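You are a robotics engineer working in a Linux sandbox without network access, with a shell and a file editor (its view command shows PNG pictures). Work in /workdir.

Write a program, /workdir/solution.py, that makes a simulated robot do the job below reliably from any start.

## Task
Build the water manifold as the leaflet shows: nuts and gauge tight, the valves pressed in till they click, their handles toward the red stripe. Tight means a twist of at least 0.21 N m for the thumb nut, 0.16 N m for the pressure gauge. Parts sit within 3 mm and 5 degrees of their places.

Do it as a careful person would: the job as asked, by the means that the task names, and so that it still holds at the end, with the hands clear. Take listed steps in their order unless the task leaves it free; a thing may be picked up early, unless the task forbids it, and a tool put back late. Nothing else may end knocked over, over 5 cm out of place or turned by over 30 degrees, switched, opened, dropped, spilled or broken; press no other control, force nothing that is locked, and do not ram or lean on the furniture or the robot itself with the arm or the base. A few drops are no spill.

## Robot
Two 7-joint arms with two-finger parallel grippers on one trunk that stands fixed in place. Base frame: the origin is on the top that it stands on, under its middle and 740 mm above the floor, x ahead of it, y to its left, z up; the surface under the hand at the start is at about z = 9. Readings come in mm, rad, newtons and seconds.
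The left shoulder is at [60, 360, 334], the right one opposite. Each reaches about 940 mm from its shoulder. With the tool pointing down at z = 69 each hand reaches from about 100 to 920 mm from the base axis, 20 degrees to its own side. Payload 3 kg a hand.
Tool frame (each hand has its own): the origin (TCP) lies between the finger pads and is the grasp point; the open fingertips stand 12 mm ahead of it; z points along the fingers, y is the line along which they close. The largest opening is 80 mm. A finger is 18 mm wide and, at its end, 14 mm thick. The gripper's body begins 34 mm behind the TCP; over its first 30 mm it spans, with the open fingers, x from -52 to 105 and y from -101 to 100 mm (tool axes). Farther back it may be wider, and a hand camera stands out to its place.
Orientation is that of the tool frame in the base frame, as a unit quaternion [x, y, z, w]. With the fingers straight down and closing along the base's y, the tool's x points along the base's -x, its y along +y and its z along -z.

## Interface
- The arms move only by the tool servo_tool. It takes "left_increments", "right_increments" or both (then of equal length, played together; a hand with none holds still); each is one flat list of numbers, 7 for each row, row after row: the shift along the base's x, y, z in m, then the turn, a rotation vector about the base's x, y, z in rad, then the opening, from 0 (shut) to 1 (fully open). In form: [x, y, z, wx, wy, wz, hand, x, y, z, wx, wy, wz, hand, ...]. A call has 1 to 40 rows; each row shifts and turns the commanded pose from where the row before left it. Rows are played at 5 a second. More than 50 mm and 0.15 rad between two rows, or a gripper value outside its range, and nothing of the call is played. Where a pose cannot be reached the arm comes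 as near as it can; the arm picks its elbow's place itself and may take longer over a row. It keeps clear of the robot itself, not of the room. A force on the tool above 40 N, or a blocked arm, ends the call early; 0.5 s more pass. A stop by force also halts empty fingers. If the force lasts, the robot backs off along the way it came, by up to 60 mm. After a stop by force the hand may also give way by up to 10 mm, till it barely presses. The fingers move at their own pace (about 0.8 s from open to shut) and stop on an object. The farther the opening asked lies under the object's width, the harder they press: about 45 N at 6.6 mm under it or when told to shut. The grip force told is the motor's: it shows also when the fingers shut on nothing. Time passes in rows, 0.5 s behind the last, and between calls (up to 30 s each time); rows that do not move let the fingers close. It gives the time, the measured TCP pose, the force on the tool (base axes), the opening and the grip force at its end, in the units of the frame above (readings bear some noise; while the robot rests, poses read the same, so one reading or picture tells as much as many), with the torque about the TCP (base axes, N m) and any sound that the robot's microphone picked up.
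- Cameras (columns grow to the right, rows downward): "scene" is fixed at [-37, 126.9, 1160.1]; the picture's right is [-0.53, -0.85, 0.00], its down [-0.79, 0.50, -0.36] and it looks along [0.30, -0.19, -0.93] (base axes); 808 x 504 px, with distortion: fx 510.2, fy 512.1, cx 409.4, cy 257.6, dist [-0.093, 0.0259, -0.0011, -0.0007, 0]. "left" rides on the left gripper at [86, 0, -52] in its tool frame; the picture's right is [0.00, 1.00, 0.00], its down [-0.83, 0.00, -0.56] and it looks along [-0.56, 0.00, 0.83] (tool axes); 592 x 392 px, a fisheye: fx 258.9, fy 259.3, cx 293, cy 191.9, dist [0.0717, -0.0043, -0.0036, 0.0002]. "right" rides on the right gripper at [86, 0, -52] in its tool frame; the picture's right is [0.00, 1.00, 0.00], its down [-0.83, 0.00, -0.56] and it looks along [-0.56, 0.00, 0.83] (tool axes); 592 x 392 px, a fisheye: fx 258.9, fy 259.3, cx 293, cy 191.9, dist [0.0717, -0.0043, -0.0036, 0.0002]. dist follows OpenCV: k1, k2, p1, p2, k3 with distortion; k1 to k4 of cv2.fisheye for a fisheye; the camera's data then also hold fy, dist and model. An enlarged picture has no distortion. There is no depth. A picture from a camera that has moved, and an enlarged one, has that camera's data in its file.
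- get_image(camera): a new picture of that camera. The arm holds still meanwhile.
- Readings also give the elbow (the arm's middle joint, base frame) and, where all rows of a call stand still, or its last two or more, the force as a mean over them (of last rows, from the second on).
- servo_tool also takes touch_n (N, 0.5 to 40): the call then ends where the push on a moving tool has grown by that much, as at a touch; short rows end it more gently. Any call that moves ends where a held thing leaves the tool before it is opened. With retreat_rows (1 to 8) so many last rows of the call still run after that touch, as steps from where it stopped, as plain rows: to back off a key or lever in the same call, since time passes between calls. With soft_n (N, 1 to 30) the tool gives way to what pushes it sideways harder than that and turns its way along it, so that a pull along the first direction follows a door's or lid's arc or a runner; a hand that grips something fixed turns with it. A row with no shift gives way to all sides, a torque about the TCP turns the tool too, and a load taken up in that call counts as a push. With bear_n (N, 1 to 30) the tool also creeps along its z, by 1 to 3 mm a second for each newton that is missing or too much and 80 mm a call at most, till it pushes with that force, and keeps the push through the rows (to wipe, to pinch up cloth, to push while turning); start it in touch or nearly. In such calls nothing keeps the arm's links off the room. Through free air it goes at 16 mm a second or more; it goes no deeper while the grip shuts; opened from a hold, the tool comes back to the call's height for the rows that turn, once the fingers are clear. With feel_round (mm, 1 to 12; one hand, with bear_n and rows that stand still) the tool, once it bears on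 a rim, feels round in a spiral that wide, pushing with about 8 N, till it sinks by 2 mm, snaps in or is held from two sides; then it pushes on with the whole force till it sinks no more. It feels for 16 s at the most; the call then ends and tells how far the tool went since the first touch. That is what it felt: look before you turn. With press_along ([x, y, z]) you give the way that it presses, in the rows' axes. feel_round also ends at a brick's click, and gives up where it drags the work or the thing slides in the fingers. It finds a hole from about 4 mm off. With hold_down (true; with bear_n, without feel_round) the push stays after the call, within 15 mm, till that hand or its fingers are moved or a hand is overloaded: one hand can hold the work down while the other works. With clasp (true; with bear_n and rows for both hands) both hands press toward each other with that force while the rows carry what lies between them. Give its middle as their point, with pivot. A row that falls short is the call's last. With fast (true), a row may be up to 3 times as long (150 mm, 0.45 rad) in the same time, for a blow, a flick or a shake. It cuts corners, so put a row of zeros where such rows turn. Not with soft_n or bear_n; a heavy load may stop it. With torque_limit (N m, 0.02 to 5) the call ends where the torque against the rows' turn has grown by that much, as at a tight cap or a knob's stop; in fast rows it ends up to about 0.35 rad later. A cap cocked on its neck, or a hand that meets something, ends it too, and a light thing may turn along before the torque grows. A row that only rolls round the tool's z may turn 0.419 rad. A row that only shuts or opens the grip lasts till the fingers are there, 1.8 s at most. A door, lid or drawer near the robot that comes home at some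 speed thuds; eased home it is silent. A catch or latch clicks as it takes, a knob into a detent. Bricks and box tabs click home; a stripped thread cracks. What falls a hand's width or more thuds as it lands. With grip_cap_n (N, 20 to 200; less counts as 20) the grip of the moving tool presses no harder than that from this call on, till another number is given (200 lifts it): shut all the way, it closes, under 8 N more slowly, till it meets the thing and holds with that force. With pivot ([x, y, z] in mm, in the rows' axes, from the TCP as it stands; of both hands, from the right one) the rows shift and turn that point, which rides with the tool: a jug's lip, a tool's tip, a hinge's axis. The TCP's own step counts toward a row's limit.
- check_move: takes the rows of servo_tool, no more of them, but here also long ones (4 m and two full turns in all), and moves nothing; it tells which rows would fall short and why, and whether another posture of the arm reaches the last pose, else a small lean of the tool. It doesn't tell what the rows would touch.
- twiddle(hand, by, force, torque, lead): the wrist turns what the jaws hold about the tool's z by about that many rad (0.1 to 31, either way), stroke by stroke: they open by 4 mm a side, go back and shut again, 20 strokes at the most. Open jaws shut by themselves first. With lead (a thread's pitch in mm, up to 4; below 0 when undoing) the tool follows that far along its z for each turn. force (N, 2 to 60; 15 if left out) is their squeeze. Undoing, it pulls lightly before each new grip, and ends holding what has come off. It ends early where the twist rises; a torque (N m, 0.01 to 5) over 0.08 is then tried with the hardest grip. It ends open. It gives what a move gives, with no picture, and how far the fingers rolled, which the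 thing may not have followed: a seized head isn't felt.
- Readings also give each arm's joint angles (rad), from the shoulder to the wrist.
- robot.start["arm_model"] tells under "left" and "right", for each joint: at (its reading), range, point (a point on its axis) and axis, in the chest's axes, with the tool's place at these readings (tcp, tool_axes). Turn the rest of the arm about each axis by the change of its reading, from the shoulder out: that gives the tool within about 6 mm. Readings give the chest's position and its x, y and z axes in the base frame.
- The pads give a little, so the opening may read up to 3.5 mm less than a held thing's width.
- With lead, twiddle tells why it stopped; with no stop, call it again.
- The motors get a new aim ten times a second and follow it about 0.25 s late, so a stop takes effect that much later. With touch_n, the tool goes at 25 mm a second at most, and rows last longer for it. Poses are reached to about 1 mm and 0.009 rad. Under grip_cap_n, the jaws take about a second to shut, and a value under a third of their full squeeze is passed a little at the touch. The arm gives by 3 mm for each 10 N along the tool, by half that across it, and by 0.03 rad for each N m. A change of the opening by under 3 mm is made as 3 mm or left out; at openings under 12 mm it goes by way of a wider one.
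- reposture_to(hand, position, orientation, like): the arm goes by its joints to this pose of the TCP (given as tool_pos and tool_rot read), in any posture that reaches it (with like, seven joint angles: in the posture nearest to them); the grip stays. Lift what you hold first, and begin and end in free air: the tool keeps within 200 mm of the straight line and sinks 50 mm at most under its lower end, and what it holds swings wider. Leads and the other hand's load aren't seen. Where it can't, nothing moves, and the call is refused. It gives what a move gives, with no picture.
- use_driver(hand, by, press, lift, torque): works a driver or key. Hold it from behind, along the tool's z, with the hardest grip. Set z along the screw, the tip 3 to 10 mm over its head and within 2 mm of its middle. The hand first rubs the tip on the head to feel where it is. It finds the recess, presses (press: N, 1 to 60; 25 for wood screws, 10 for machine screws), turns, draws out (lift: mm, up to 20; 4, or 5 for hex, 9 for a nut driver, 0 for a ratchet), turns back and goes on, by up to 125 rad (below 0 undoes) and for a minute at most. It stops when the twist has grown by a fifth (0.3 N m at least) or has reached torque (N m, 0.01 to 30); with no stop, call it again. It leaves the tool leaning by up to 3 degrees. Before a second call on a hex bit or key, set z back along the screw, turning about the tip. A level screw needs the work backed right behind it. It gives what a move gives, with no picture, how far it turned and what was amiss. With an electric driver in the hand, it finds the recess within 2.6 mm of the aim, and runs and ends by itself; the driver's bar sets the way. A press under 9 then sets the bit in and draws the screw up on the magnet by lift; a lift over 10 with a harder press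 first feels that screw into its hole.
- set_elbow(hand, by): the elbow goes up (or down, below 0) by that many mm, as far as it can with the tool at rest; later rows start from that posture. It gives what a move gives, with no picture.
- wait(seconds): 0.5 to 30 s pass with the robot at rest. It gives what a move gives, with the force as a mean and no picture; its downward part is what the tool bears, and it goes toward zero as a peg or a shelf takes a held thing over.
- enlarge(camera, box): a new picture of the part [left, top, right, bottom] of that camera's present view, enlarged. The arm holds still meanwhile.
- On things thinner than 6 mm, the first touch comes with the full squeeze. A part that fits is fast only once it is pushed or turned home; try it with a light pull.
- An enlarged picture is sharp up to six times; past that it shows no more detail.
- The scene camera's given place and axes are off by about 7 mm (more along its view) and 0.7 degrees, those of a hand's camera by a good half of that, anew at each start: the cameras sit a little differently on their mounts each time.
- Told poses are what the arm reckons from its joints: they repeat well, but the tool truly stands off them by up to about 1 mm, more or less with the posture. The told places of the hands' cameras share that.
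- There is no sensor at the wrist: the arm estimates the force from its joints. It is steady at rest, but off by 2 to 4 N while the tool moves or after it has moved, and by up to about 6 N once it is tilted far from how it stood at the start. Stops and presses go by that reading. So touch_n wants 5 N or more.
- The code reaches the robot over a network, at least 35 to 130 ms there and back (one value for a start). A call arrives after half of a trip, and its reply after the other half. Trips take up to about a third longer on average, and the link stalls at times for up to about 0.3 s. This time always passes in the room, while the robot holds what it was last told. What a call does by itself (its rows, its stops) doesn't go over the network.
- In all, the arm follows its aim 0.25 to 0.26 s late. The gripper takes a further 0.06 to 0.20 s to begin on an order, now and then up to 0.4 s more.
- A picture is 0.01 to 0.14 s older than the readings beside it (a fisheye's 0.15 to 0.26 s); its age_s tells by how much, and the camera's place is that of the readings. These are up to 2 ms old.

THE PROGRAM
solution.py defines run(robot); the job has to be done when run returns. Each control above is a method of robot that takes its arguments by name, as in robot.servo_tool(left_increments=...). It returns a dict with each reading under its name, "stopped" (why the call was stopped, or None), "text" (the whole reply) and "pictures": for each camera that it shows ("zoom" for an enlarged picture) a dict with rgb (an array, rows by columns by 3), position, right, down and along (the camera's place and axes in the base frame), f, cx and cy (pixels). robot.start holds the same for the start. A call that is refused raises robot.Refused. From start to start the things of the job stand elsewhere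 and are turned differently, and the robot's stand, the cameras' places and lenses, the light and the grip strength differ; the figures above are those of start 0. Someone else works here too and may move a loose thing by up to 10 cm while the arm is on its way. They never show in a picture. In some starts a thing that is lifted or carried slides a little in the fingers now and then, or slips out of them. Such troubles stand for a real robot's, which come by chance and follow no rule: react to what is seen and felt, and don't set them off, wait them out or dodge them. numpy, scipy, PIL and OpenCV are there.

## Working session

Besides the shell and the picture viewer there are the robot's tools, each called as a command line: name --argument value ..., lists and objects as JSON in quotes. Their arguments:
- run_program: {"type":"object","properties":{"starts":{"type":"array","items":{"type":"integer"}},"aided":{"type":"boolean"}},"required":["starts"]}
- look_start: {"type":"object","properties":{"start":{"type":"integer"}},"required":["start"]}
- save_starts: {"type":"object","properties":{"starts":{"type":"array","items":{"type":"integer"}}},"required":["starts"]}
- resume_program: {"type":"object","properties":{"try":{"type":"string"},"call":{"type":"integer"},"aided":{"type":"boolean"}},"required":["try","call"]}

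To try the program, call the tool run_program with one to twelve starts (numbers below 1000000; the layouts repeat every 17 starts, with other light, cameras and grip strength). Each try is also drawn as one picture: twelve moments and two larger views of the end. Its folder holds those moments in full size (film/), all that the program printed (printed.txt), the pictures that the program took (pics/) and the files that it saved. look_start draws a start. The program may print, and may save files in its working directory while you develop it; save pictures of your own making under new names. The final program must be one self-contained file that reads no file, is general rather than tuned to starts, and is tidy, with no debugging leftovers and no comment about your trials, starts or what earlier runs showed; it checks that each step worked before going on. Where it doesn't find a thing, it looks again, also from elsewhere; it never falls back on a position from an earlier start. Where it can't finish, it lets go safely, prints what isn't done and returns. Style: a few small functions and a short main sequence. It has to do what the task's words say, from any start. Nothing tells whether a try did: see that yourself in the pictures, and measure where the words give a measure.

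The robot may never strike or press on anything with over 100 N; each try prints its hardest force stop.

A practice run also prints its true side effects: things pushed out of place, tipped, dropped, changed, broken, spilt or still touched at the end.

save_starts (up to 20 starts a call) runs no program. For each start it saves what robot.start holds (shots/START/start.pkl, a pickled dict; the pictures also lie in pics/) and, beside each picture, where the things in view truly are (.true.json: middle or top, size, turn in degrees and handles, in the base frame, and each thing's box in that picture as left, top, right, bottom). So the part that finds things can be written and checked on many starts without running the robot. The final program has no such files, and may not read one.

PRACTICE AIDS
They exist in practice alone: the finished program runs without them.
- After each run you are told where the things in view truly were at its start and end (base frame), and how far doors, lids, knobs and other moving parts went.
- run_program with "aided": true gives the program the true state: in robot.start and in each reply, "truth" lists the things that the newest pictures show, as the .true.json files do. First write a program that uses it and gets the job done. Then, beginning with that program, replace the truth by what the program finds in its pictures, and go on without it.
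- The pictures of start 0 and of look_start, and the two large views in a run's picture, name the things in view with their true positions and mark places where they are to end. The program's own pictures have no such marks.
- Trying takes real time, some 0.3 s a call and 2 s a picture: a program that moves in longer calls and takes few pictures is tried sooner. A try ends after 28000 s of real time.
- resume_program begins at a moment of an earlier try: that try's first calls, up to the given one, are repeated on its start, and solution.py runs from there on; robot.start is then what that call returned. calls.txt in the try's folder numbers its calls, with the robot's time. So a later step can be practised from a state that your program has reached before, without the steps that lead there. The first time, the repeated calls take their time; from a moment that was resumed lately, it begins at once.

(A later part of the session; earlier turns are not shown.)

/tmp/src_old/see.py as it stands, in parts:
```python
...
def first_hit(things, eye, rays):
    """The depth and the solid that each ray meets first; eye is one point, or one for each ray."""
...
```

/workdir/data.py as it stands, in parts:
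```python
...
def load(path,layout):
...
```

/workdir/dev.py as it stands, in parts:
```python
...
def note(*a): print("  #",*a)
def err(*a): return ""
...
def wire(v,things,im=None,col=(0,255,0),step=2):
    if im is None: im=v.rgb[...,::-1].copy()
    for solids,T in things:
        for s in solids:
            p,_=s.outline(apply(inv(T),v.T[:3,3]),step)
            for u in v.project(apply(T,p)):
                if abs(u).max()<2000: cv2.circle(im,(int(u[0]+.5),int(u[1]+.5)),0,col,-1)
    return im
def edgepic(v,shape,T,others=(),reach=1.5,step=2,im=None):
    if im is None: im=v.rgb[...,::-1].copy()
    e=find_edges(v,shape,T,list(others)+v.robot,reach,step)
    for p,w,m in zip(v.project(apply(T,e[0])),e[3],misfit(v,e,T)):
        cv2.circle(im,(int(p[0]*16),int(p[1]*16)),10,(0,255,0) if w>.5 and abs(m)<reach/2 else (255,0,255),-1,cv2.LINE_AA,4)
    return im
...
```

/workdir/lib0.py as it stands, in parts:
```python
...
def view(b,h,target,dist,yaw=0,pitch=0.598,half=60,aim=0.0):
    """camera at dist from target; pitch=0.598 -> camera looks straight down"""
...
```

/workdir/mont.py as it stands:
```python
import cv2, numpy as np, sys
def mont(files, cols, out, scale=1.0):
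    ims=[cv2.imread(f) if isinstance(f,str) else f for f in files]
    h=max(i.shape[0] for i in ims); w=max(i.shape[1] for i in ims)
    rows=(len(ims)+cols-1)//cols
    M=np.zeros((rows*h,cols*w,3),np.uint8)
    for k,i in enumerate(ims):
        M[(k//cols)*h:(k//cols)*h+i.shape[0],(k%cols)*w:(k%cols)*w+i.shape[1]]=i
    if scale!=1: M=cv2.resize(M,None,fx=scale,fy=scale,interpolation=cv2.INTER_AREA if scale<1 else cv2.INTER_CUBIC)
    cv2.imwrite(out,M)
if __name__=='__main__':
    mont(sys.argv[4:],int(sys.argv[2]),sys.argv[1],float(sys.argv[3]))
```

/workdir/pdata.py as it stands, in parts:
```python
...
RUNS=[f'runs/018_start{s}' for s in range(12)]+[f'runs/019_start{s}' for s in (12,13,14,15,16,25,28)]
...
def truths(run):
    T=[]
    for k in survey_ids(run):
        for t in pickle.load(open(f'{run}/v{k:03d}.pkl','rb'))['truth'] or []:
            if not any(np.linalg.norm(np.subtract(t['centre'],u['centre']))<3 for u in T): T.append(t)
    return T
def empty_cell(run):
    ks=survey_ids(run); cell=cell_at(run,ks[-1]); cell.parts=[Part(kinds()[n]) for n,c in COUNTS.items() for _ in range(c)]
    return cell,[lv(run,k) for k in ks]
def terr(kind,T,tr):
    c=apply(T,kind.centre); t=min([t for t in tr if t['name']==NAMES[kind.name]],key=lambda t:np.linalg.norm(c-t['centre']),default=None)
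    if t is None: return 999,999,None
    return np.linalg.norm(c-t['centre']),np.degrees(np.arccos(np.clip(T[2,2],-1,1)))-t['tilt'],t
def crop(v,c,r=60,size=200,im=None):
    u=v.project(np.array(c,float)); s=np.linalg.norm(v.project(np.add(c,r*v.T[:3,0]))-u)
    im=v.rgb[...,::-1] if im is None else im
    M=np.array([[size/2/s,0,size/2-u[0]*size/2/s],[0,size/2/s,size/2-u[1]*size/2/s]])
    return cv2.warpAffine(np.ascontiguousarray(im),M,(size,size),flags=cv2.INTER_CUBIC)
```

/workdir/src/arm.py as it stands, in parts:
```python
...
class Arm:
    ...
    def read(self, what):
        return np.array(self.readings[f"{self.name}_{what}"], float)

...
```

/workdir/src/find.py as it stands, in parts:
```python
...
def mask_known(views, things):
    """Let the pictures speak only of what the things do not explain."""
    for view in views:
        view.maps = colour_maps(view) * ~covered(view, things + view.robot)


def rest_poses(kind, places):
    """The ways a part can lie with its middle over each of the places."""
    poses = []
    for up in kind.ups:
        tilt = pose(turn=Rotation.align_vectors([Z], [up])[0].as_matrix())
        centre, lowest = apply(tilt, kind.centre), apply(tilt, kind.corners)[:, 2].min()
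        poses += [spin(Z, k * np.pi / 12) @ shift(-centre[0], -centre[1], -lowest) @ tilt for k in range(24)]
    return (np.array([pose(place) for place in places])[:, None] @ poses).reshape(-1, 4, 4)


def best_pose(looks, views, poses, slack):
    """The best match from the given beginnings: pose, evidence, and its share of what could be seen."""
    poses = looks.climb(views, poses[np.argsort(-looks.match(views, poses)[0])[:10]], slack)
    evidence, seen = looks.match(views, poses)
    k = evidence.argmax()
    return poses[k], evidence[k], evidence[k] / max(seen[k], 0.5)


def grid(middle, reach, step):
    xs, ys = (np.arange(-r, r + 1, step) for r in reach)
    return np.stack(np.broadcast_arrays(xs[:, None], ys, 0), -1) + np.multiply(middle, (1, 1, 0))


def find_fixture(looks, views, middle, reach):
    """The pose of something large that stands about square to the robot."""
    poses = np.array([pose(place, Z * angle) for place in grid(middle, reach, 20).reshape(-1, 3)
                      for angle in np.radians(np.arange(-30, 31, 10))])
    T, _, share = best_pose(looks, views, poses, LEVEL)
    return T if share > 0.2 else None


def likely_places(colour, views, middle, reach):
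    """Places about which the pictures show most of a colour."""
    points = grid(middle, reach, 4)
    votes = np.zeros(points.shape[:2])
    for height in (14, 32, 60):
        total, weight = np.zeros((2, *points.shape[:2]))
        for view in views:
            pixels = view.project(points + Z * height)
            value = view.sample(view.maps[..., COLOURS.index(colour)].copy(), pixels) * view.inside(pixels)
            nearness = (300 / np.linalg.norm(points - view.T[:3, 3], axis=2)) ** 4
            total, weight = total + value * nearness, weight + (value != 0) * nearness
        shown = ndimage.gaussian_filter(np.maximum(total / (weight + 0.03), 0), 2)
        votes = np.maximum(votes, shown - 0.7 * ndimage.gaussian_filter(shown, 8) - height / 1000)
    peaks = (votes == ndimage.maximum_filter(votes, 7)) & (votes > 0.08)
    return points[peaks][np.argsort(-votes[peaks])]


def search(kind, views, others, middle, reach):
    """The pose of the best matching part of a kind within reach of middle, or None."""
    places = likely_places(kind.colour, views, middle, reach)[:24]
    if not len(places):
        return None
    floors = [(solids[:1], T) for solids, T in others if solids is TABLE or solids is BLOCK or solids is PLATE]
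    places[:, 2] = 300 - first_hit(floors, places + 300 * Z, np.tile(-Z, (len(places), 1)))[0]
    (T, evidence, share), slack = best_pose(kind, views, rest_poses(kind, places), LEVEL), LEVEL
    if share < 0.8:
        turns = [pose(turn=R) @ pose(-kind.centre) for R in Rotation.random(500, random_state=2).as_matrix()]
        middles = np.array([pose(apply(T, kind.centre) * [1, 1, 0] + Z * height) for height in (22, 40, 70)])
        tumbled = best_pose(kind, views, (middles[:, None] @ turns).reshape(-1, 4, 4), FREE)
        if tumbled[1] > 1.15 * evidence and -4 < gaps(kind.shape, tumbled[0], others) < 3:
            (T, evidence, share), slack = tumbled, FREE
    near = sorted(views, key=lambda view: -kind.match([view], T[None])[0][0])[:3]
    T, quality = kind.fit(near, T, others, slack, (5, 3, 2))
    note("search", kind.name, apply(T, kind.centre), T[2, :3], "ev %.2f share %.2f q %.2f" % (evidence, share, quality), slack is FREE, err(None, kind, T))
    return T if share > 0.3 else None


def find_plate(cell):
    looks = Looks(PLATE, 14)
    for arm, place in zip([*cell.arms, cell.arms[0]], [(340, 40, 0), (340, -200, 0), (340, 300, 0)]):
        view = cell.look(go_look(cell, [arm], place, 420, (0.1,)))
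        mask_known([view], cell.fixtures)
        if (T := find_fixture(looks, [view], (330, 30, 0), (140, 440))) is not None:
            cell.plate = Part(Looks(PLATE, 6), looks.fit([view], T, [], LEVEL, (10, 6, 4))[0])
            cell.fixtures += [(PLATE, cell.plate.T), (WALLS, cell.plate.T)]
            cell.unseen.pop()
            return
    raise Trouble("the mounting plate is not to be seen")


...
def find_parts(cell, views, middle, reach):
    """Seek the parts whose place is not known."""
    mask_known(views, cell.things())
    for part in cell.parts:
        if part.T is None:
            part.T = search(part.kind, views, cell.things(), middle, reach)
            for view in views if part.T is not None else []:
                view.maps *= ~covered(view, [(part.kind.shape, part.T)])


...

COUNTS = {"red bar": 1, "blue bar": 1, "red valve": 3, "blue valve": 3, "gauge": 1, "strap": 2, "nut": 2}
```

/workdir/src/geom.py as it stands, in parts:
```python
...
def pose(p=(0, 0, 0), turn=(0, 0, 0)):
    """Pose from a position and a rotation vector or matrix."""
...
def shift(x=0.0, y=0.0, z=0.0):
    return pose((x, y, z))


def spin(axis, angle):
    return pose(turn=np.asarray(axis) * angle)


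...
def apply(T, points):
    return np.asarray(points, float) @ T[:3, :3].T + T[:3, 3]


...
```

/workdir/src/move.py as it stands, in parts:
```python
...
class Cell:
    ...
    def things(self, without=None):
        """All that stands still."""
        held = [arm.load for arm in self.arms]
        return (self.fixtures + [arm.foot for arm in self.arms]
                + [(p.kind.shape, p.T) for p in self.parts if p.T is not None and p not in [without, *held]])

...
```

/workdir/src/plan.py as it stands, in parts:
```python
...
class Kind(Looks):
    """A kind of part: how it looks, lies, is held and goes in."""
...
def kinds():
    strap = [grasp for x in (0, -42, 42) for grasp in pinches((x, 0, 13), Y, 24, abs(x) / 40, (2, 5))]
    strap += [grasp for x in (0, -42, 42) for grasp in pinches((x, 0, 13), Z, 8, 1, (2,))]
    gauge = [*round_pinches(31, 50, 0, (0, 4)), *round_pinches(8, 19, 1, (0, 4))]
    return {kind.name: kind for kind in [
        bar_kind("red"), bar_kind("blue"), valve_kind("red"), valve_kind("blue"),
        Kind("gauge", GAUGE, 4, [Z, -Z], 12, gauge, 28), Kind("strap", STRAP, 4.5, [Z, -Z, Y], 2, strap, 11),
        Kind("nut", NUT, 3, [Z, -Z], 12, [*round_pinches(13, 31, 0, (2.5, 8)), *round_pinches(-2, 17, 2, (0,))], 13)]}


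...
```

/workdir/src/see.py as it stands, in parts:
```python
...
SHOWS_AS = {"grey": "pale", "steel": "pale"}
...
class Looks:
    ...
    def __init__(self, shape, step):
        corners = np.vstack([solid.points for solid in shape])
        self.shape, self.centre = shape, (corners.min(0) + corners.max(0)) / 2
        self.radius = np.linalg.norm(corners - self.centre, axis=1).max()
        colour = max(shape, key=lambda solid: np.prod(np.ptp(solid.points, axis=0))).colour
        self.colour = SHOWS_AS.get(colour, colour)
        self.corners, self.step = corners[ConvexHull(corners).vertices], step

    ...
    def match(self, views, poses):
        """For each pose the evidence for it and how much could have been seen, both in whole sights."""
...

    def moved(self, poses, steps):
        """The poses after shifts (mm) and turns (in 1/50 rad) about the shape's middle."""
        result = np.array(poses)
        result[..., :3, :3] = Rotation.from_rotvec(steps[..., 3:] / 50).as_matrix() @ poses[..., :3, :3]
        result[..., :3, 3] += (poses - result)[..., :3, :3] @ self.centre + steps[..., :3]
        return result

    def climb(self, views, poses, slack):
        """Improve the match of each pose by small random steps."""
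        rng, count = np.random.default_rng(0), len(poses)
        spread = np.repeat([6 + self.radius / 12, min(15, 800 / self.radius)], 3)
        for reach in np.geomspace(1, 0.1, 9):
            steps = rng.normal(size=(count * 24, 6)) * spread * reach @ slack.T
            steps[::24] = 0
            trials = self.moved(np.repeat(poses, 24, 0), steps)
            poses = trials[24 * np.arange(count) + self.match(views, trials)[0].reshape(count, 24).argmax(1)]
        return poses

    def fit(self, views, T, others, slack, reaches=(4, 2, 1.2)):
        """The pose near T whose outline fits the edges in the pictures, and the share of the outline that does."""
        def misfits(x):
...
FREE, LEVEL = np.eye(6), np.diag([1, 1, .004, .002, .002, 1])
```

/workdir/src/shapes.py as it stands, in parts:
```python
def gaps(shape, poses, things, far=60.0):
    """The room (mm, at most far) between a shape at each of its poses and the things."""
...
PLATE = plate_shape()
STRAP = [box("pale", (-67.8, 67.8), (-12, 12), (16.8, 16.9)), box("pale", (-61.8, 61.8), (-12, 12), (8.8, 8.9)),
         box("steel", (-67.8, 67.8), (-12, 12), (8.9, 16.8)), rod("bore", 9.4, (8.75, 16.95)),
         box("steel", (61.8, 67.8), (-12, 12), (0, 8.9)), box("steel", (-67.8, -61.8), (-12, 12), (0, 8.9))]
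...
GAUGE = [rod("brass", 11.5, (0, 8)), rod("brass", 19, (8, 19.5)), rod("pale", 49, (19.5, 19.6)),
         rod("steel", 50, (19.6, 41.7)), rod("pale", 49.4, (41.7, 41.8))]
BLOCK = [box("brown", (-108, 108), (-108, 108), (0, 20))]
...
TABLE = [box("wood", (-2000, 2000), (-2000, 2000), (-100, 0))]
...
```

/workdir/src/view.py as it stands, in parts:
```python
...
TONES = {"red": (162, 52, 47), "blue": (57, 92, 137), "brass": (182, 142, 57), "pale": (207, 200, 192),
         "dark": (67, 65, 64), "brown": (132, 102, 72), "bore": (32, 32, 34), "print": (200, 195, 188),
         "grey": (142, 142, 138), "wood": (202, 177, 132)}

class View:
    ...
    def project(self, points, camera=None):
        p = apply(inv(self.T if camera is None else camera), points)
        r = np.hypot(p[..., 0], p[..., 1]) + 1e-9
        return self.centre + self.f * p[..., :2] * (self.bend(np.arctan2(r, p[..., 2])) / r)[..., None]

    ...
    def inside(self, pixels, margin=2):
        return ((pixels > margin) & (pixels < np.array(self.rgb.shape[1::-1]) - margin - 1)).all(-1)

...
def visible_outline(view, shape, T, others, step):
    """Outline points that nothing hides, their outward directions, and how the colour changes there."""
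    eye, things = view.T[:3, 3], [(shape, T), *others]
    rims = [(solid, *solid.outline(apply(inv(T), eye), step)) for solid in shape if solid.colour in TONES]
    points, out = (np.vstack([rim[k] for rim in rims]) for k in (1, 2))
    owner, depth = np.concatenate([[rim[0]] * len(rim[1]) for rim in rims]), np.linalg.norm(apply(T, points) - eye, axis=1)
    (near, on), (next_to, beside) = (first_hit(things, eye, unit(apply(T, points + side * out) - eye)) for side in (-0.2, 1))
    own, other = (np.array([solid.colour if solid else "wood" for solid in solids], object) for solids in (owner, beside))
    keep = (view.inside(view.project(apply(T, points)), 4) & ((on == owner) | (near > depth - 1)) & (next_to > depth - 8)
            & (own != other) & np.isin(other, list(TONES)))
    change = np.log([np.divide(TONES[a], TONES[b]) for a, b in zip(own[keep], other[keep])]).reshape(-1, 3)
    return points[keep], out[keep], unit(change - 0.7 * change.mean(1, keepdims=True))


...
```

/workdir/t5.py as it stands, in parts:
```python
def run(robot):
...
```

View /tmp/d.png

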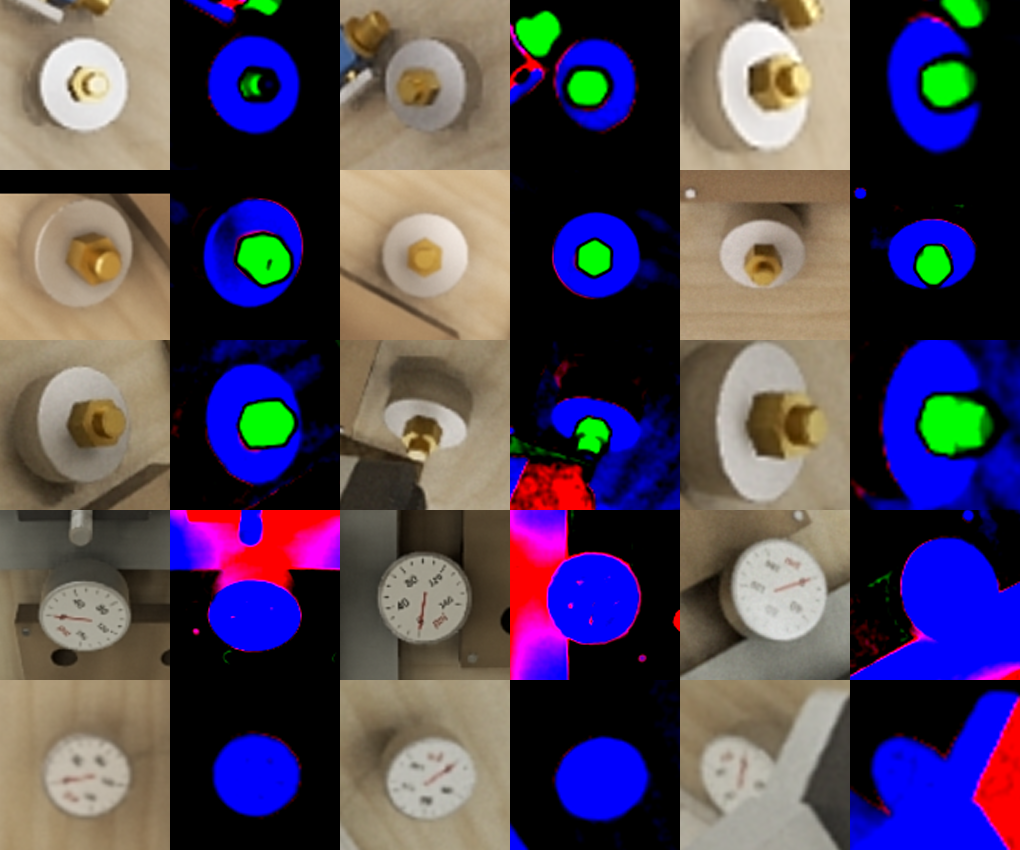

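```bash
cd /workdir && python3 - <<'E'
import re
s=open('src/find.py').read()
a=s.index('def rest_poses'); b=s.index('def grid')
s=s[:a]+'''def rest_poses(kind, places):
    """The ways a part can lie with its main piece over each of the places."""
    poses = []
    for up in kind.ups:
        tilt = pose(turn=Rotation.align_vectors([Z], [up])[0].as_matrix())
        middle, lowest = apply(tilt, kind.heart), apply(tilt, kind.corners)[:, 2].min()
        poses += [spin(Z, k * np.pi / 12) @ shift(-middle[0], -middle[1], -lowest) @ tilt for k in range(24)]
    return (np.array([pose(place) for place in places])[:, None] @ poses).reshape(-1, 4, 4)


def best_poses(looks, views, poses, slack):
    """The three best matches that differ, from the given beginnings."""
    return looks.distinct(views, looks.climb(views, looks.distinct(views, poses, 14), slack), 3)


'''+s[b:]
s=s.replace('''    T, _, share = best_pose(looks, views, poses, LEVEL)
    return T if share > 0.2 else None''','''    T = best_poses(looks, views, poses, LEVEL)[0]
    return T if looks.share(views, T) > 0.2 else None''')
a=s.index('def search'); b=s.index('def find_plate')
s=s[:a]+'''def search(kind, views, others, places, *known):
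    """The pose of the part of a kind that matches best about one of the places, or None."""
    def judged(T, slack):
        near = sorted(views, key=lambda view: -kind.match([view], T[None])[0][0])[:3]
        T, quality = kind.fit(near, T, others, slack, (5, 3, 2))
        rests = -4 < gaps(kind.shape, T, others) < 3
        LOGH.append((kind, T, kind.match(views, T[None])[0][0], kind.share(views, T), quality, rests, slack is FREE))
        return (kind.share(views, T) + quality) * rests - 0.1 * (slack is FREE), T

    floors = [(solids[:1], T) for solids, T in others if solids is TABLE or solids is BLOCK or solids is PLATE]
    places = places * [1, 1, 0] + 300 * Z
    places[:, 2] -= first_hit(floors, places, np.tile(-Z, (len(places), 1)))[0]
    poses = best_poses(kind, views, np.array([*rest_poses(kind, places), *known]), LEVEL)
    found = [judged(T, LEVEL) for T in poses]
    if max(score for score, _ in found) < 1.5:
        turns = [pose(turn=R) @ pose(-kind.heart) for R in Rotation.random(500, random_state=2).as_matrix()]
        middles = np.array([pose(apply(poses[0], kind.heart) * [1, 1, 0] + Z * height) for height in (20, 35, 50, 75)])
        found += [judged(T, FREE) for T in best_poses(kind, views, (middles[:, None] @ turns).reshape(-1, 4, 4), FREE)]
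    score, T = max(found, key=lambda pair: pair[0])
    note("search", kind.name, apply(T, kind.centre), T[2, :3], "score %.2f" % score, err(None, kind, T))
    return T if score > 0.7 else None


'''+s[b:]
s=s.replace('''        if part.T is None:
            part.T = search(part.kind, views, cell.things(), middle, reach)
''','''        if part.T is None and len(places := likely_places(part.kind.colour, views, middle, reach)[:24]):
            part.T = search(part.kind, views, cell.things(), places)
''')
open('src/find.py','w').write(s)
s=open('src/see.py').read()
s=s.replace('''        colour = max(shape, key=lambda solid: np.prod(np.ptp(solid.points, axis=0))).colour
        self.colour = SHOWS_AS.get(colour, colour)
''','''        main = max(shape, key=lambda solid: solid.hull.volume)
        self.colour, self.heart = SHOWS_AS.get(main.colour, main.colour), main.centre
''')
s=s.replace('''    def moved(self''','''    def share(self, views, T):
        """The evidence for a pose as a share of what could be seen."""
        evidence, seen = self.match(views, T[None])
        return evidence[0] / max(seen[0], 0.5)

    def distinct(self, views, poses, count):
        """The best matching poses that differ from one another."""
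        poses, kept = poses[np.argsort(-self.match(views, poses)[0])], []
        marks = np.array([[*solid.centre, 1] for solid in self.shape] + [[*self.corners[0], 1]] * (len(self.shape) == 1)) @ poses.swapaxes(1, 2)
        while len(poses) and len(kept) < count:
            kept.append(poses[0])
            differs = np.linalg.norm(marks - marks[0], axis=2).max(1) > 8
            poses, marks = poses[differs], marks[differs]
        return np.array(kept)

    def moved(self''')
open('src/see.py','w').write(s)
s=open('src/plan.py').read()
s=s.replace('Kind("gauge", GAUGE, 4, [Z, -Z], 12','Kind("gauge", GAUGE, 4, [Z, -Z, X + Z], 12')
open('src/plan.py','w').write(s)
E
echo 'LOGH=[]' >> dev.py
cat > p1.py <<'E'
from pdata import *
import dev,time
dev.note=lambda *a:None
def one(run):
    LOGH.clear(); t0=time.time()
    cell,views=empty_cell(run); tr=truths(run)
    find_parts(cell,views,apply(cell.plate.T,(40,0,0)),(340,720))
    out=[]
    for p in cell.parts:
        if p.T is None: out.append(p.kind.name+' NONE'); continue
        e,dt,t=terr(p.kind,p.T,tr)
        if e>3 or abs(dt)>5: out.append('%s e%.0f dt%.0f(%s)'%(p.kind.name,e,dt,t and t['tilt']))
    H=[(k.name,*terr(k,T,tr)[:2],ev,sh,q,rests,free,T) for k,T,ev,sh,q,rests,free in LOGH]
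    print(run[9:],'%.0fs'%(time.time()-t0),out,flush=True)
    return run,H,[(p.kind.name,p.T) for p in cell.parts]
if __name__=='__main__':
    import multiprocessing as mp
    runs=[r for r in RUNS if len(sys.argv)<2 or r.split('start')[1] in sys.argv[1:]]
    with mp.Pool(2) as P: res=P.map(one,runs,1)
    pickle.dump(res,open('/tmp/p1.pkl','wb'))
E
export OMP_NUM_THREADS=1 OPENBLAS_NUM_THREADS=1; time python3 p1.py
```

```text
start1 27s []
start0 29s ['gauge e4 dt1(0)', 'strap e3 dt17(0)']
start2 24s ['strap e4 dt12(0)']
start3 24s []
start4 23s []
start5 27s ['gauge e2 dt7(0)', 'strap e7 dt159(0)']
start6 27s ['gauge e11 dt45(0)', 'strap e6 dt17(0)', 'strap e4 dt10(0)']
start7 25s ['strap e5 dt23(0)', 'strap e1 dt180(0)', 'nut e1 dt13(0)']
start8 24s ['gauge NONE']
start9 25s ['strap e3 dt19(0)']
start10 24s []
start11 23s ['red valve NONE', 'strap e5 dt21(0)']
start12 25s ['red valve e3 dt-1(91)', 'gauge e812 dt-135(180)', 'strap e10 dt31(0)', 'strap NONE']
start13 25s ['strap e5 dt24(0)']
start14 24s ['gauge NONE']
start15 23s []
start16 24s ['gauge NONE', 'strap e5 dt25(0)']
start25 24s ['gauge NONE', 'nut e1 dt11(0)']
start28 23s ['strap e4 dt23(0)']
real	4m6.002s
user	7m40.154s
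sys	0m0.964s
```

```bash
cd /workdir && cat > /tmp/e.py <<'E'
import pickle,sys,numpy as np
res=pickle.load(open('/tmp/p1.pkl','rb'))
for run,H,_ in res:
    if run.split('start')[1] in sys.argv[2:]:
        for n,e,dt,ev,sh,q,rests,free,T in H:
            if n==sys.argv[1]: print(run[14:],'e%.0f dt%.0f ev%.2f sh%.2f q%.2f'%(e,dt,ev,sh,q),'' if rests else 'AIR','F' if free else '')
E
python3 /tmp/e.py gauge 8 14 16 6; python3 /tmp/e.py strap 0 7
```

```text
6 e1 dt0 ev0.99 sh0.93 q0.69  
6 e11 dt45 ev0.92 sh0.93 q0.63  
6 e11 dt45 ev0.91 sh0.91 q0.74  
8 e479 dt-135 ev0.64 sh0.42 q0.22  
8 e506 dt-135 ev0.45 sh0.30 q0.21  
8 e480 dt-135 ev0.66 sh0.42 q0.20  
8 e482 dt-117 ev0.59 sh0.47 q0.21  F
8 e481 dt-118 ev0.60 sh0.45 q0.29 AIR F
8 e485 dt-131 ev0.69 sh0.46 q0.20 AIR F
14 e696 dt-135 ev0.65 sh0.35 q0.26  
14 e787 dt-135 ev0.59 sh0.34 q0.21  
14 e696 dt-135 ev0.70 sh0.38 q0.19  
14 e668 dt-121 ev0.63 sh0.33 q0.53 AIR F
14 e690 dt-117 ev0.68 sh0.38 q0.25 AIR F
14 e691 dt-114 ev0.74 sh0.43 q0.27  F
16 e664 dt-135 ev0.48 sh0.30 q0.24  
16 e585 dt-135 ev0.43 sh0.26 q0.22  
16 e586 dt-135 ev0.44 sh0.26 q0.23  
16 e661 dt-116 ev0.40 sh0.29 q0.25  F
16 e651 dt-116 ev0.39 sh0.28 q0.30 AIR F
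16 e652 dt-116 ev0.41 sh0.30 q0.26  F
0 e1 dt0 ev1.54 sh0.80 q0.71  
0 e1 dt0 ev1.49 sh0.71 q0.60  
0 e1 dt0 ev1.50 sh0.72 q0.61  
0 e1 dt0 ev1.49 sh0.71 q0.60  
0 e1 dt0 ev1.51 sh0.72 q0.61  
0 e15 dt0 ev1.31 sh0.56 q0.46  
0 e3 dt17 ev1.54 sh0.70 q0.75  F
0 e11 dt163 ev1.41 sh0.75 q0.75 AIR F
0 e3 dt17 ev1.55 sh0.75 q0.73  F
7 e16 dt0 ev1.22 sh0.59 q0.46  
7 e14 dt0 ev1.20 sh0.60 q0.47  
7 e10 dt0 ev1.23 sh0.64 q0.48  
7 e5 dt23 ev1.51 sh0.81 q0.86  F
7 e13 dt157 ev1.44 sh0.81 q0.92 AIR F
7 e5 dt23 ev1.44 sh0.81 q0.88  F
7 e1 dt180 ev0.79 sh0.88 q0.97  
7 e2 dt180 ev0.80 sh0.85 q0.97  
7 e15 dt0 ev0.73 sh0.72 q0.71  
```

```bash
cd /workdir && cat > /tmp/d.py <<'E'
import sys; sys.path.insert(0,'/workdir')
from pdata import *
rows=[]
for run,i in [('runs/018_start7',0),('runs/018_start7',1),('runs/018_start0',0),('runs/019_start12',0),('runs/018_start5',1)]:
    tr=truths(run); g=[t for t in tr if t['name']=='clamp strap'][i]
    T=pose(np.multiply(g['centre'],(1,1,0)),Z*np.radians(g['yaw']+90))
    cell,vs=empty_cell(run); mask_known(vs,cell.things())
    vs=sorted([v for v in vs if v.inside(v.project(np.array(g['centre'])),30)],key=lambda v:np.linalg.norm(v.T[:3,3]-g['centre']))[:3]
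    row=[]
    for v in vs:
        m=v.maps; row+=[crop(v,g['centre'],85,190),crop(v,g['centre'],85,190,wire(v,[(STRAP,T)],((m[...,[3,2,4]]+1)*127).astype(np.uint8),(255,255,255),5))]
    rows.append(np.hstack(row)); print(run,g['centre'],g['yaw'],[np.ravel(kinds()['strap'].match([v],T[None])) for v in vs])
cv2.imwrite('/tmp/d.png',np.vstack(rows))
for run in ['runs/018_start8','runs/019_start14']:
    tr=truths(run); g=[t for t in tr if t['name']=='pressure gauge'][0]; T=pose(np.add(g['centre'],(0,0,21)),X*np.pi)
    cell,vs=empty_cell(run); mask_known(vs,cell.things())
    print([np.ravel(kinds()['gauge'].match([v],T[None])) for v in vs]); P=likely_places('pale',vs,apply(cell.plate.T,(40,0,0)),(340,720))
    print(len(P),np.linalg.norm((P-g['centre'])[:,:2],axis=1).round()[:40])
E
python3 /tmp/d.py
```

```text
Traceback (most recent call last):
  File "/tmp/d.py", line 11, in <module>
    m=v.maps; row+=[crop(v,g['centre'],85,190),crop(v,g['centre'],85,190,wire(v,[(STRAP,T)],((m[...,[3,2,4]]+1)*127).astype(np.uint8),(255,255,255),5))]
                                                                         ~~~~^^^^^^^^^^^^^^^^^^^^^^^^^^^^^^^^^^^^^^^^^^^^^^^^^^^^^^^^^^^^^^^^^^^^^^^^^
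  File "/workdir/dev.py", line 53, in wire
    if abs(u).max()<2000: cv2.circle(im,(int(u[0]+.5),int(u[1]+.5)),0,col,-1)
                          ~~~~~~~~~~^^^^^^^^^^^^^^^^^^^^^^^^^^^^^^^^^^^^^^^^^
cv2.error: OpenCV(4.12.0) :-1: error: (-5:Bad argument) in function 'circle'
> Overload resolution failed:
>  - Layout of the output array img is incompatible with cv::Mat
>  - Expected Ptr<cv::UMat> for argument 'img'
```

```bash
cd /workdir && sed -i 's/    if im is None: im=v.rgb\[...,::-1\].copy()\n    for solids/X/' dev.py && python3 - <<'E'
s=open('/workdir/dev.py').read()
s=s.replace("""    if im is None: im=v.rgb[...,::-1].copy()
    for solids,T in things:""","""    im=v.rgb[...,::-1].copy() if im is None else np.ascontiguousarray(im)
    for solids,T in things:""")
open('/workdir/dev.py','w').write(s)
E
python3 /tmp/d.py
```

```text
runs/018_start7 [126.0, 499.0, 9.0] 89.0 [array([0.86, 1.02]), array([0., 0.])]
runs/018_start7 [422.0, 490.0, 9.0] 153.0 [array([0.9 , 1.02]), array([0.59, 0.93])]
runs/018_start0 [382.0, 422.0, 9.0] -145.0 [array([0.79, 0.9 ]), array([0.69, 0.95]), array([0., 0.])]
runs/019_start12 [284.0, 852.0, 9.0] 111.0 [array([0.81, 0.98]), array([0.62, 0.86]), array([0., 0.])]
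runs/018_start5 [518.0, -36.0, 9.0] -128.0 [array([0.84, 1.  ]), array([0.33, 0.47]), array([0.16, 0.35])]Traceback (most recent call last):
  File "/tmp/d.py", line 13, in <module>
    cv2.imwrite('/tmp/d.png',np.vstack(rows))
                             ~~~~~~~~~^^^^^^
    return _nx.concatenate(arrs, 0, dtype=dtype, casting=casting)
           ~~~~~~~~~~~~~~~^^^^^^^^^^^^^^^^^^^^^^^^^^^^^^^^^^^^^^^
ValueError: all the input array dimensions except for the concatenation axis must match exactly, but along dimension 1, the array at index 0 has size 760 and the array at index 2 has size 1140
```

```bash
cd /workdir && sed -i 's/\[:3\]$/[:2]/; s/85,190/85,260/g' /tmp/d.py && python3 /tmp/d.py | tail -4
```

```text
 741. 375. 689. 287. 395.]
[array([0.66, 0.96]), array([0.09, 0.17]), array([0.19, 0.36]), array([0.56, 0.96]), array([0., 0.]), array([0., 0.]), array([0., 0.]), array([0., 0.])]
42 [780. 729. 710. 679. 498. 485. 529. 449. 561. 449. 460. 456. 465. 469.  16. 420. 426. 631. 403. 182. 601. 201. 323. 380. 150. 169. 199. 356. 461. 432. 279.
 483. 244. 165. 435. 496. 397. 446. 556. 158.]
```

View /tmp/d.png

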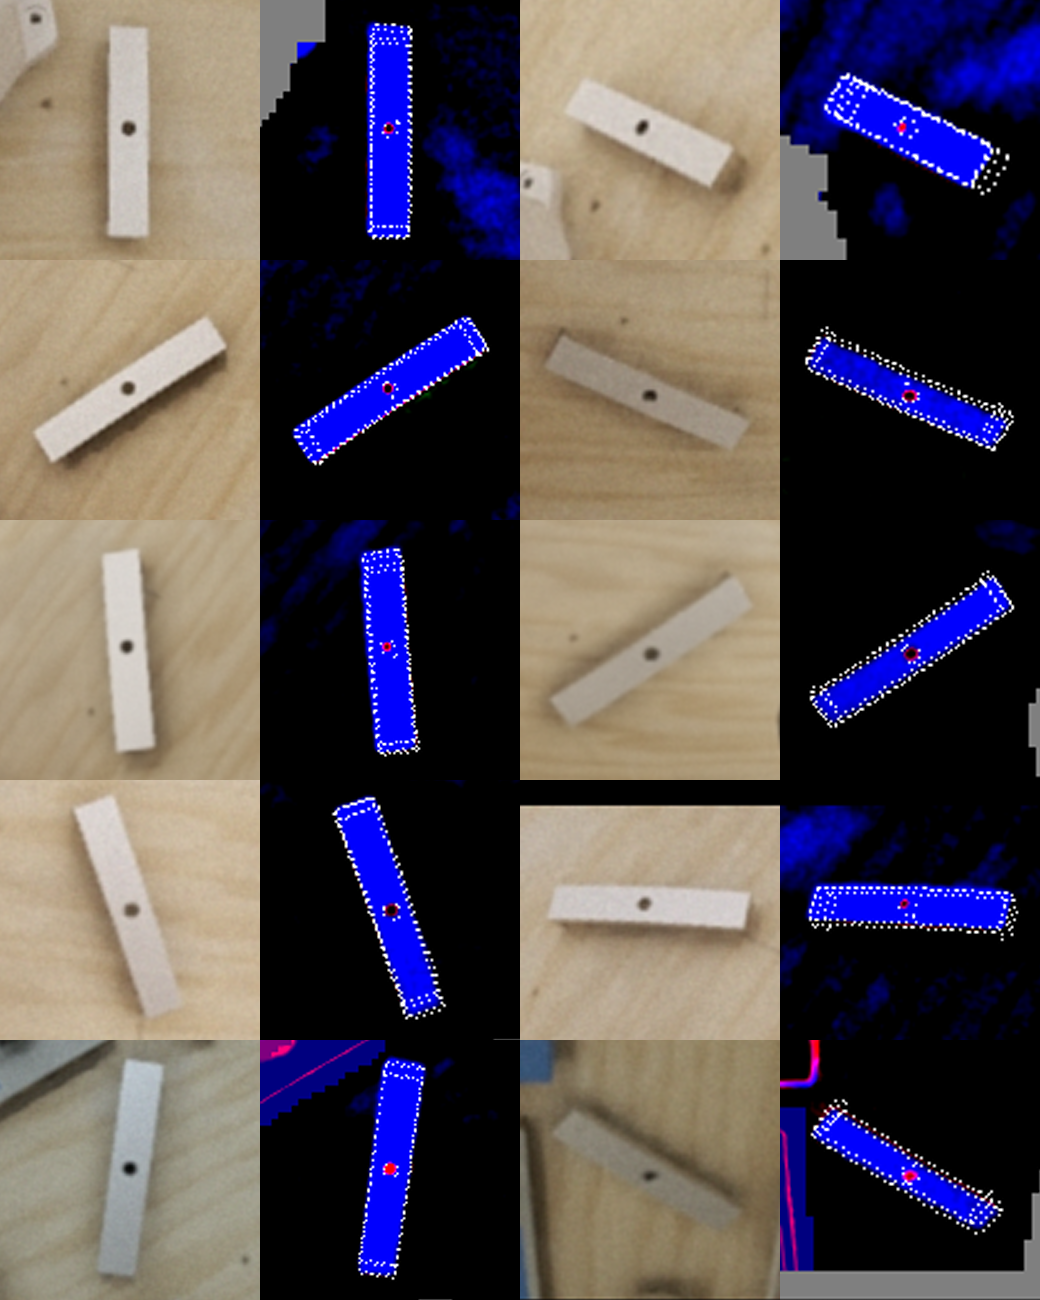

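```bash
cd /workdir && python3 - <<'E'
s=open('src/see.py').read()
a=s.index('    def climb'); b=s.index('    def fit')
s=s[:a]+'''    def climb(self, views, poses, slack):
        """Improve the match of each pose by small random steps along a few of its own axes."""
        rng, count = np.random.default_rng(0), len(poses)
        spread = np.repeat([8 + self.radius / 6, min(20, 800 / self.radius)], 3)
        for reach in np.geomspace(1, 0.1, 12):
            steps = rng.normal(size=(count, 24, 6)) * spread * reach * (rng.random((count, 24, 6)) < 0.35)
            steps = (steps.reshape(count, 48, 3) @ poses[:, :3, :3].swapaxes(1, 2)).reshape(-1, 6) @ slack.T
            steps[::24] = 0
            trials = self.moved(np.repeat(poses, 24, 0), steps)
            poses = trials[24 * np.arange(count) + self.match(views, trials)[0].reshape(count, 24).argmax(1)]
        return poses

'''+s[b:]
open('src/see.py','w').write(s)
s=open('src/find.py').read()
s=s.replace("(weight + 0.03), 0), 2)","(weight + 0.03), 0), 3.3)").replace("gaussian_filter(shown, 8)","gaussian_filter(shown, 10)")
s=s.replace('"gauge": 1, "strap": 2, "nut": 2}','"strap": 2, "gauge": 1, "nut": 2}')
s=s.replace("- 0.1 * (slack is FREE)","- 0.25 * (slack is FREE)").replace("in found) < 1.5","in found) < 1.3")
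open('src/find.py','w').write(s)
E
export OMP_NUM_THREADS=1 OPENBLAS_NUM_THREADS=1; time python3 p1.py; cat > /tmp/e2.py <<'E'
import pickle,sys,numpy as np,collections
res=pickle.load(open('/tmp/p1.pkl','rb'))
D=collections.defaultdict(list)
for run,H,parts in res:
    for n,T in parts:
        for h in H:
            if T is not None and np.allclose(h[-1],T): D[n].append((h[4]+h[5],h[4],h[5],h[3],h[1]))
for n,v in D.items():
    v=np.array(sorted(v)); print(n,'low',v[:3,:4].round(2).tolist(),'median',np.median(v,0).round(2),'max e',v[:,4].max().round(1))
E
python3 /tmp/e2.py
```

```text
start1 23s ['strap e1 dt180(0)']
start0 24s []
start2 20s []
start3 19s []
start4 20s []
start5 21s []
start7 19s []
start6 25s ['gauge e11 dt45(0)']
start8 19s []
start9 22s []
start10 20s []
start11 21s ['strap e5 dt20(0)']
start12 27s ['red valve e3 dt-1(91)', 'strap e3 dt7(0)']
start13 24s ['blue valve NONE', 'strap e5 dt24(0)']
start14 19s []
start15 18s []
start16 23s ['strap e5 dt24(0)']
start25 20s []
start28 19s ['strap e4 dt23(0)']
red bar low [[1.47, 0.88, 0.59, 2.75], [1.48, 0.81, 0.66, 2.76], [1.55, 0.86, 0.69, 2.68]] median [1.65 0.89 0.77 3.26 0.96] max e 2.1
blue bar low [[1.19, 0.61, 0.58, 2.47], [1.2, 0.59, 0.61, 2.54], [1.24, 0.69, 0.55, 2.89]] median [1.4  0.72 0.67 3.08 0.8 ] max e 1.6
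red valve low [[0.93, 0.43, 0.51, 0.62], [1.08, 0.65, 0.43, 2.3], [1.1, 0.7, 0.4, 2.95]] median [1.27 0.77 0.51 3.36 1.33] max e 3.2
blue valve low [[0.96, 0.46, 0.5, 1.81], [0.96, 0.46, 0.5, 1.81], [1.01, 0.54, 0.47, 2.46]] median [1.23 0.69 0.54 3.06 1.12] max e 2.6
strap low [[1.28, 0.58, 0.7, 0.76], [1.28, 0.63, 0.65, 0.98], [1.32, 0.66, 0.66, 0.98]] median [1.54 0.78 0.74 1.42 1.01] max e 5.0
gauge low [[1.05, 0.48, 0.57, 0.99], [1.25, 0.6, 0.66, 1.11], [1.26, 0.57, 0.7, 1.47]] median [1.56 0.85 0.7  1.47 1.13] max e 11.0
nut low [[1.15, 0.5, 0.65, 1.54], [1.19, 0.53, 0.65, 1.62], [1.21, 0.69, 0.52, 1.77]] median [1.4  0.67 0.72 1.81 1.09] max e 2.4
real	3m30.001s
user	6m24.445s
sys	0m0.799s
```

```bash
cd /workdir && python3 /tmp/e.py strap 13 16 | head -20; python3 /tmp/e.py "blue valve" 13 | tail -7; cat > /tmp/d.py <<'E'
import sys; sys.path.insert(0,'/workdir')
from pdata import *
res={r:p for r,H,p in pickle.load(open('/tmp/p1.pkl','rb'))}
rows=[]
for run in ['runs/019_start13','runs/019_start16','runs/018_start11']:
    tr=truths(run); T=[T for n,T in res[run] if n=='strap' and abs(T[2,2])<.99][0]; g=terr(kinds()['strap'],T,tr)[2]
    T0=pose(np.multiply(g['centre'],(1,1,0)),Z*np.radians(g['yaw']+90))
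    cell,vs=empty_cell(run); mask_known(vs,cell.things())
    vs=sorted([v for v in vs if v.inside(v.project(np.array(g['centre'])),30)],key=lambda v:np.linalg.norm(v.T[:3,3]-g['centre']))[:2]
    row=[]
    for v in vs:
        m=v.maps; row+=[crop(v,g['centre'],85,260,edgepic(v,STRAP,T0,reach=2)),crop(v,g['centre'],85,260,wire(v,[(STRAP,T0)],((m[...,[3,2,4]]+1)*127).astype(np.uint8),(255,255,255),5))]
    rows.append(np.hstack(row)); print(run,g['centre'],g['yaw'],[np.ravel(kinds()['strap'].match([v],T0[None])) for v in vs],kinds()['strap'].fit(vs,T0,cell.things(),LEVEL,(5,3,2))[1])
cv2.imwrite('/tmp/d.png',np.vstack(rows))
E
python3 /tmp/d.py
```

```text
13 e2 dt0 ev1.34 sh0.61 q0.42  
13 e2 dt0 ev1.32 sh0.60 q0.42  
13 e1 dt0 ev1.05 sh0.83 q0.73  
13 e2 dt0 ev1.33 sh0.61 q0.43  
13 e2 dt0 ev1.32 sh0.60 q0.43  
13 e2 dt180 ev0.82 sh0.41 q0.14  
13 e5 dt23 ev1.31 sh0.64 q0.72  F
13 e5 dt24 ev1.29 sh0.65 q0.74  F
13 e5 dt24 ev1.28 sh0.64 q0.73  F
16 e1 dt0 ev1.33 sh0.68 q0.49  
16 e1 dt0 ev1.25 sh0.67 q0.48  
16 e7 dt180 ev0.91 sh0.49 q0.47  
16 e5 dt24 ev1.30 sh0.73 q0.88  F
16 e5 dt25 ev1.29 sh0.72 q0.85  F
16 e13 dt161 ev1.12 sh0.66 q0.93 AIR F
16 e1 dt0 ev0.79 sh0.71 q0.83  
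16 e1 dt0 ev0.78 sh0.72 q0.82  
16 e3 dt180 ev0.76 sh0.71 q0.44  
13 e2 dt-0 ev2.96 sh0.63 q0.47  F
13 e3 dt-17 ev1.78 sh0.38 q0.25  
13 e3 dt-17 ev1.60 sh0.36 q0.15  
13 e13 dt-17 ev1.40 sh0.32 q0.13  
13 e1 dt2 ev2.54 sh0.53 q0.51 AIR F
13 e12 dt2 ev2.08 sh0.53 q0.42  F
13 e7 dt2 ev2.17 sh0.47 q0.40  F
runs/019_start13 [309.0, 565.0, 9.0] 175.0 [array([0.31, 1.  ]), array([0.83, 1.  ])] 0.4086423043308411
runs/019_start16 [351.0, 761.0, 9.0] -3.0 [array([0.55, 1.  ]), array([0.74, 0.95])] 0.49389579118863935
runs/018_start11 [388.0, 867.0, 9.0] 2.0 [array([0.76, 0.95]), array([0.37, 0.79])] 0.4725274725274725
```

View /tmp/d.png

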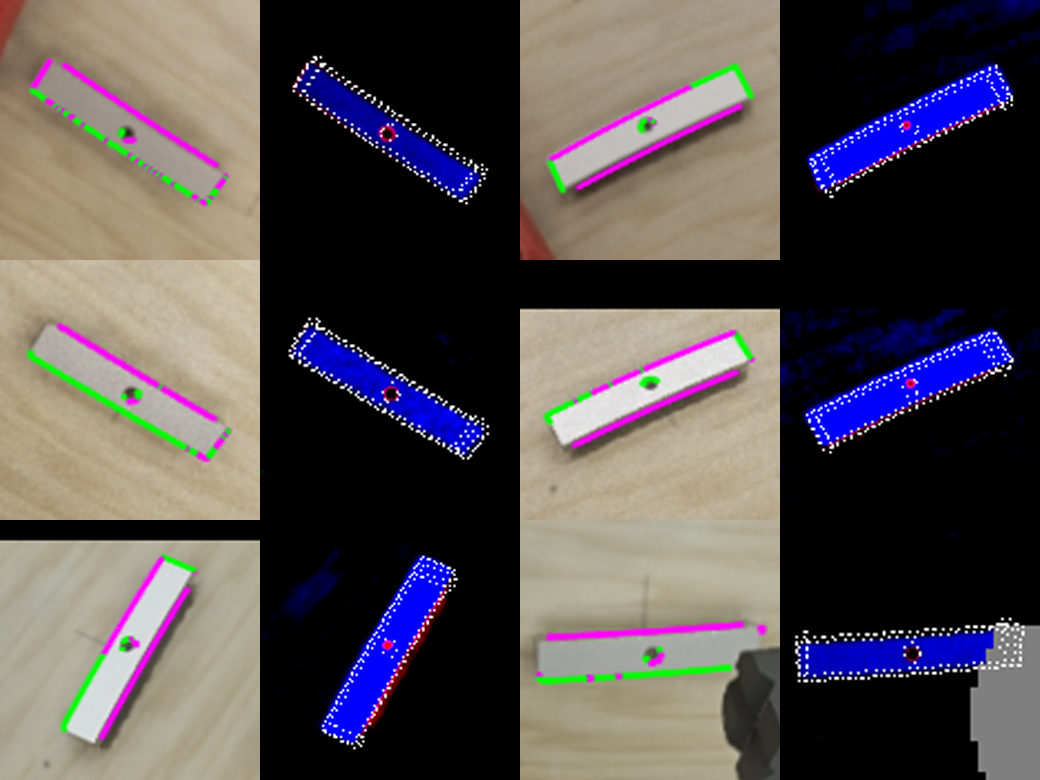

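```bash
cd /workdir && python3 - <<'E'
s=open('src/view.py').read()
s=s.replace('''"grey": (142, 142, 138), "wood": (202, 177, 132)}''','''"grey": (142, 142, 138), "wood": (202, 177, 132), "steel": (150, 130, 100)}''')
s=s.replace("for solid in shape if solid.colour in TONES]",'for solid in shape if solid.colour != "steel"]')
s=s.replace('''    own, other = (np.array([solid.colour if solid else "wood" for solid in solids], object) for solids in (owner, beside))
    keep = (view.inside(view.project(apply(T, points)), 4) & ((on == owner) | (near > depth - 1)) & (next_to > depth - 8)
''','''    own, shown, other = (np.array([solid.colour if solid else "wood" for solid in solids], object) for solids in (owner, on, beside))
    keep = (view.inside(view.project(apply(T, points)), 4) & ((on == owner) | (near > depth - 1) & (shown == own)) & (next_to > depth - 8)
''')
open('src/view.py','w').write(s)
s=open('src/find.py').read()
a=s.index('        rests = -4'); b=s.index('    floors =')
s=s[:a]+'''        unlikely = 0.2 * (slack is FREE) + max(0, abs(gaps(kind.shape, T, others)[0]) - 3) / 25
        LOGH.append((kind, T, kind.match(views, T[None])[0][0], kind.share(views, T), quality, unlikely < .21, slack is FREE))
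        return kind.share(views, T) + quality - unlikely, T

'''+s[b:]
s=s.replace("score > 0.7","score > 0.68")
open('src/find.py','w').write(s)
E
export OMP_NUM_THREADS=1 OPENBLAS_NUM_THREADS=1; time python3 p1.py | grep -v '\[\]';python3 /tmp/e2.py
```

```text
start4 20s ['strap e3 dt0(0)']
start12 24s ['red valve e3 dt-1(91)']
red bar low [[1.47, 0.88, 0.59, 2.75], [1.48, 0.81, 0.66, 2.76], [1.55, 0.86, 0.69, 2.68]] median [1.65 0.89 0.77 3.26 0.96] max e 2.1
blue bar low [[1.19, 0.61, 0.58, 2.47], [1.2, 0.59, 0.61, 2.54], [1.24, 0.69, 0.55, 2.89]] median [1.4  0.72 0.67 3.08 0.8 ] max e 1.6
red valve low [[0.93, 0.43, 0.51, 0.62], [1.08, 0.65, 0.43, 2.3], [1.1, 0.7, 0.4, 2.95]] median [1.27 0.77 0.51 3.36 1.33] max e 3.2
blue valve low [[0.96, 0.46, 0.5, 1.81], [0.96, 0.46, 0.5, 1.81], [1.01, 0.54, 0.47, 2.46]] median [1.22 0.69 0.54 3.06 1.1 ] max e 2.6
strap low [[1.26, 0.57, 0.69, 0.75], [1.34, 0.64, 0.7, 0.99], [1.37, 0.63, 0.74, 1.14]] median [1.64 0.79 0.88 1.35 1.  ] max e 3.1
gauge low [[1.06, 0.5, 0.56, 1.03], [1.23, 0.57, 0.65, 1.49], [1.32, 0.59, 0.73, 1.09]] median [1.53 0.85 0.71 1.49 1.02] max e 2.1
nut low [[1.15, 0.5, 0.65, 1.54], [1.19, 0.53, 0.65, 1.62], [1.21, 0.69, 0.52, 1.77]] median [1.4  0.67 0.72 1.81 1.09] max e 2.4
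real	3m21.532s
user	6m16.173s
sys	0m0.732s
```

```bash
cd /workdir
sed -n '/^def search/,/^def find_plate/p' src/find.py; git status 2>/dev/null | head -3
```

```text
def search(kind, views, others, places, *known):
    """The pose of the part of a kind that matches best about one of the places, or None."""
    def judged(T, slack):
        near = sorted(views, key=lambda view: -kind.match([view], T[None])[0][0])[:3]
        T, quality = kind.fit(near, T, others, slack, (5, 3, 2))
        unlikely = 0.2 * (slack is FREE) + max(0, abs(gaps(kind.shape, T, others)[0]) - 3) / 25
        LOGH.append((kind, T, kind.match(views, T[None])[0][0], kind.share(views, T), quality, unlikely < .21, slack is FREE))
        return kind.share(views, T) + quality - unlikely, T

    floors = [(solids[:1], T) for solids, T in others if solids is TABLE or solids is BLOCK or solids is PLATE]
    places = places * [1, 1, 0] + 300 * Z
    places[:, 2] -= first_hit(floors, places, np.tile(-Z, (len(places), 1)))[0]
    poses = best_poses(kind, views, np.array([*rest_poses(kind, places), *known]), LEVEL)
    found = [judged(T, LEVEL) for T in poses]
    if max(score for score, _ in found) < 1.3:
        turns = [pose(turn=R) @ pose(-kind.heart) for R in Rotation.random(500, random_state=2).as_matrix()]
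        middles = np.array([pose(apply(poses[0], kind.heart) * [1, 1, 0] + Z * height) for height in (20, 35, 50, 75)])
        found += [judged(T, FREE) for T in best_poses(kind, views, (middles[:, None] @ turns).reshape(-1, 4, 4), FREE)]
    score, T = max(found, key=lambda pair: pair[0])
    note("search", kind.name, apply(T, kind.centre), T[2, :3], "score %.2f" % score, err(None, kind, T))
    return T if score > 0.68 else None


def find_plate(cell):
```

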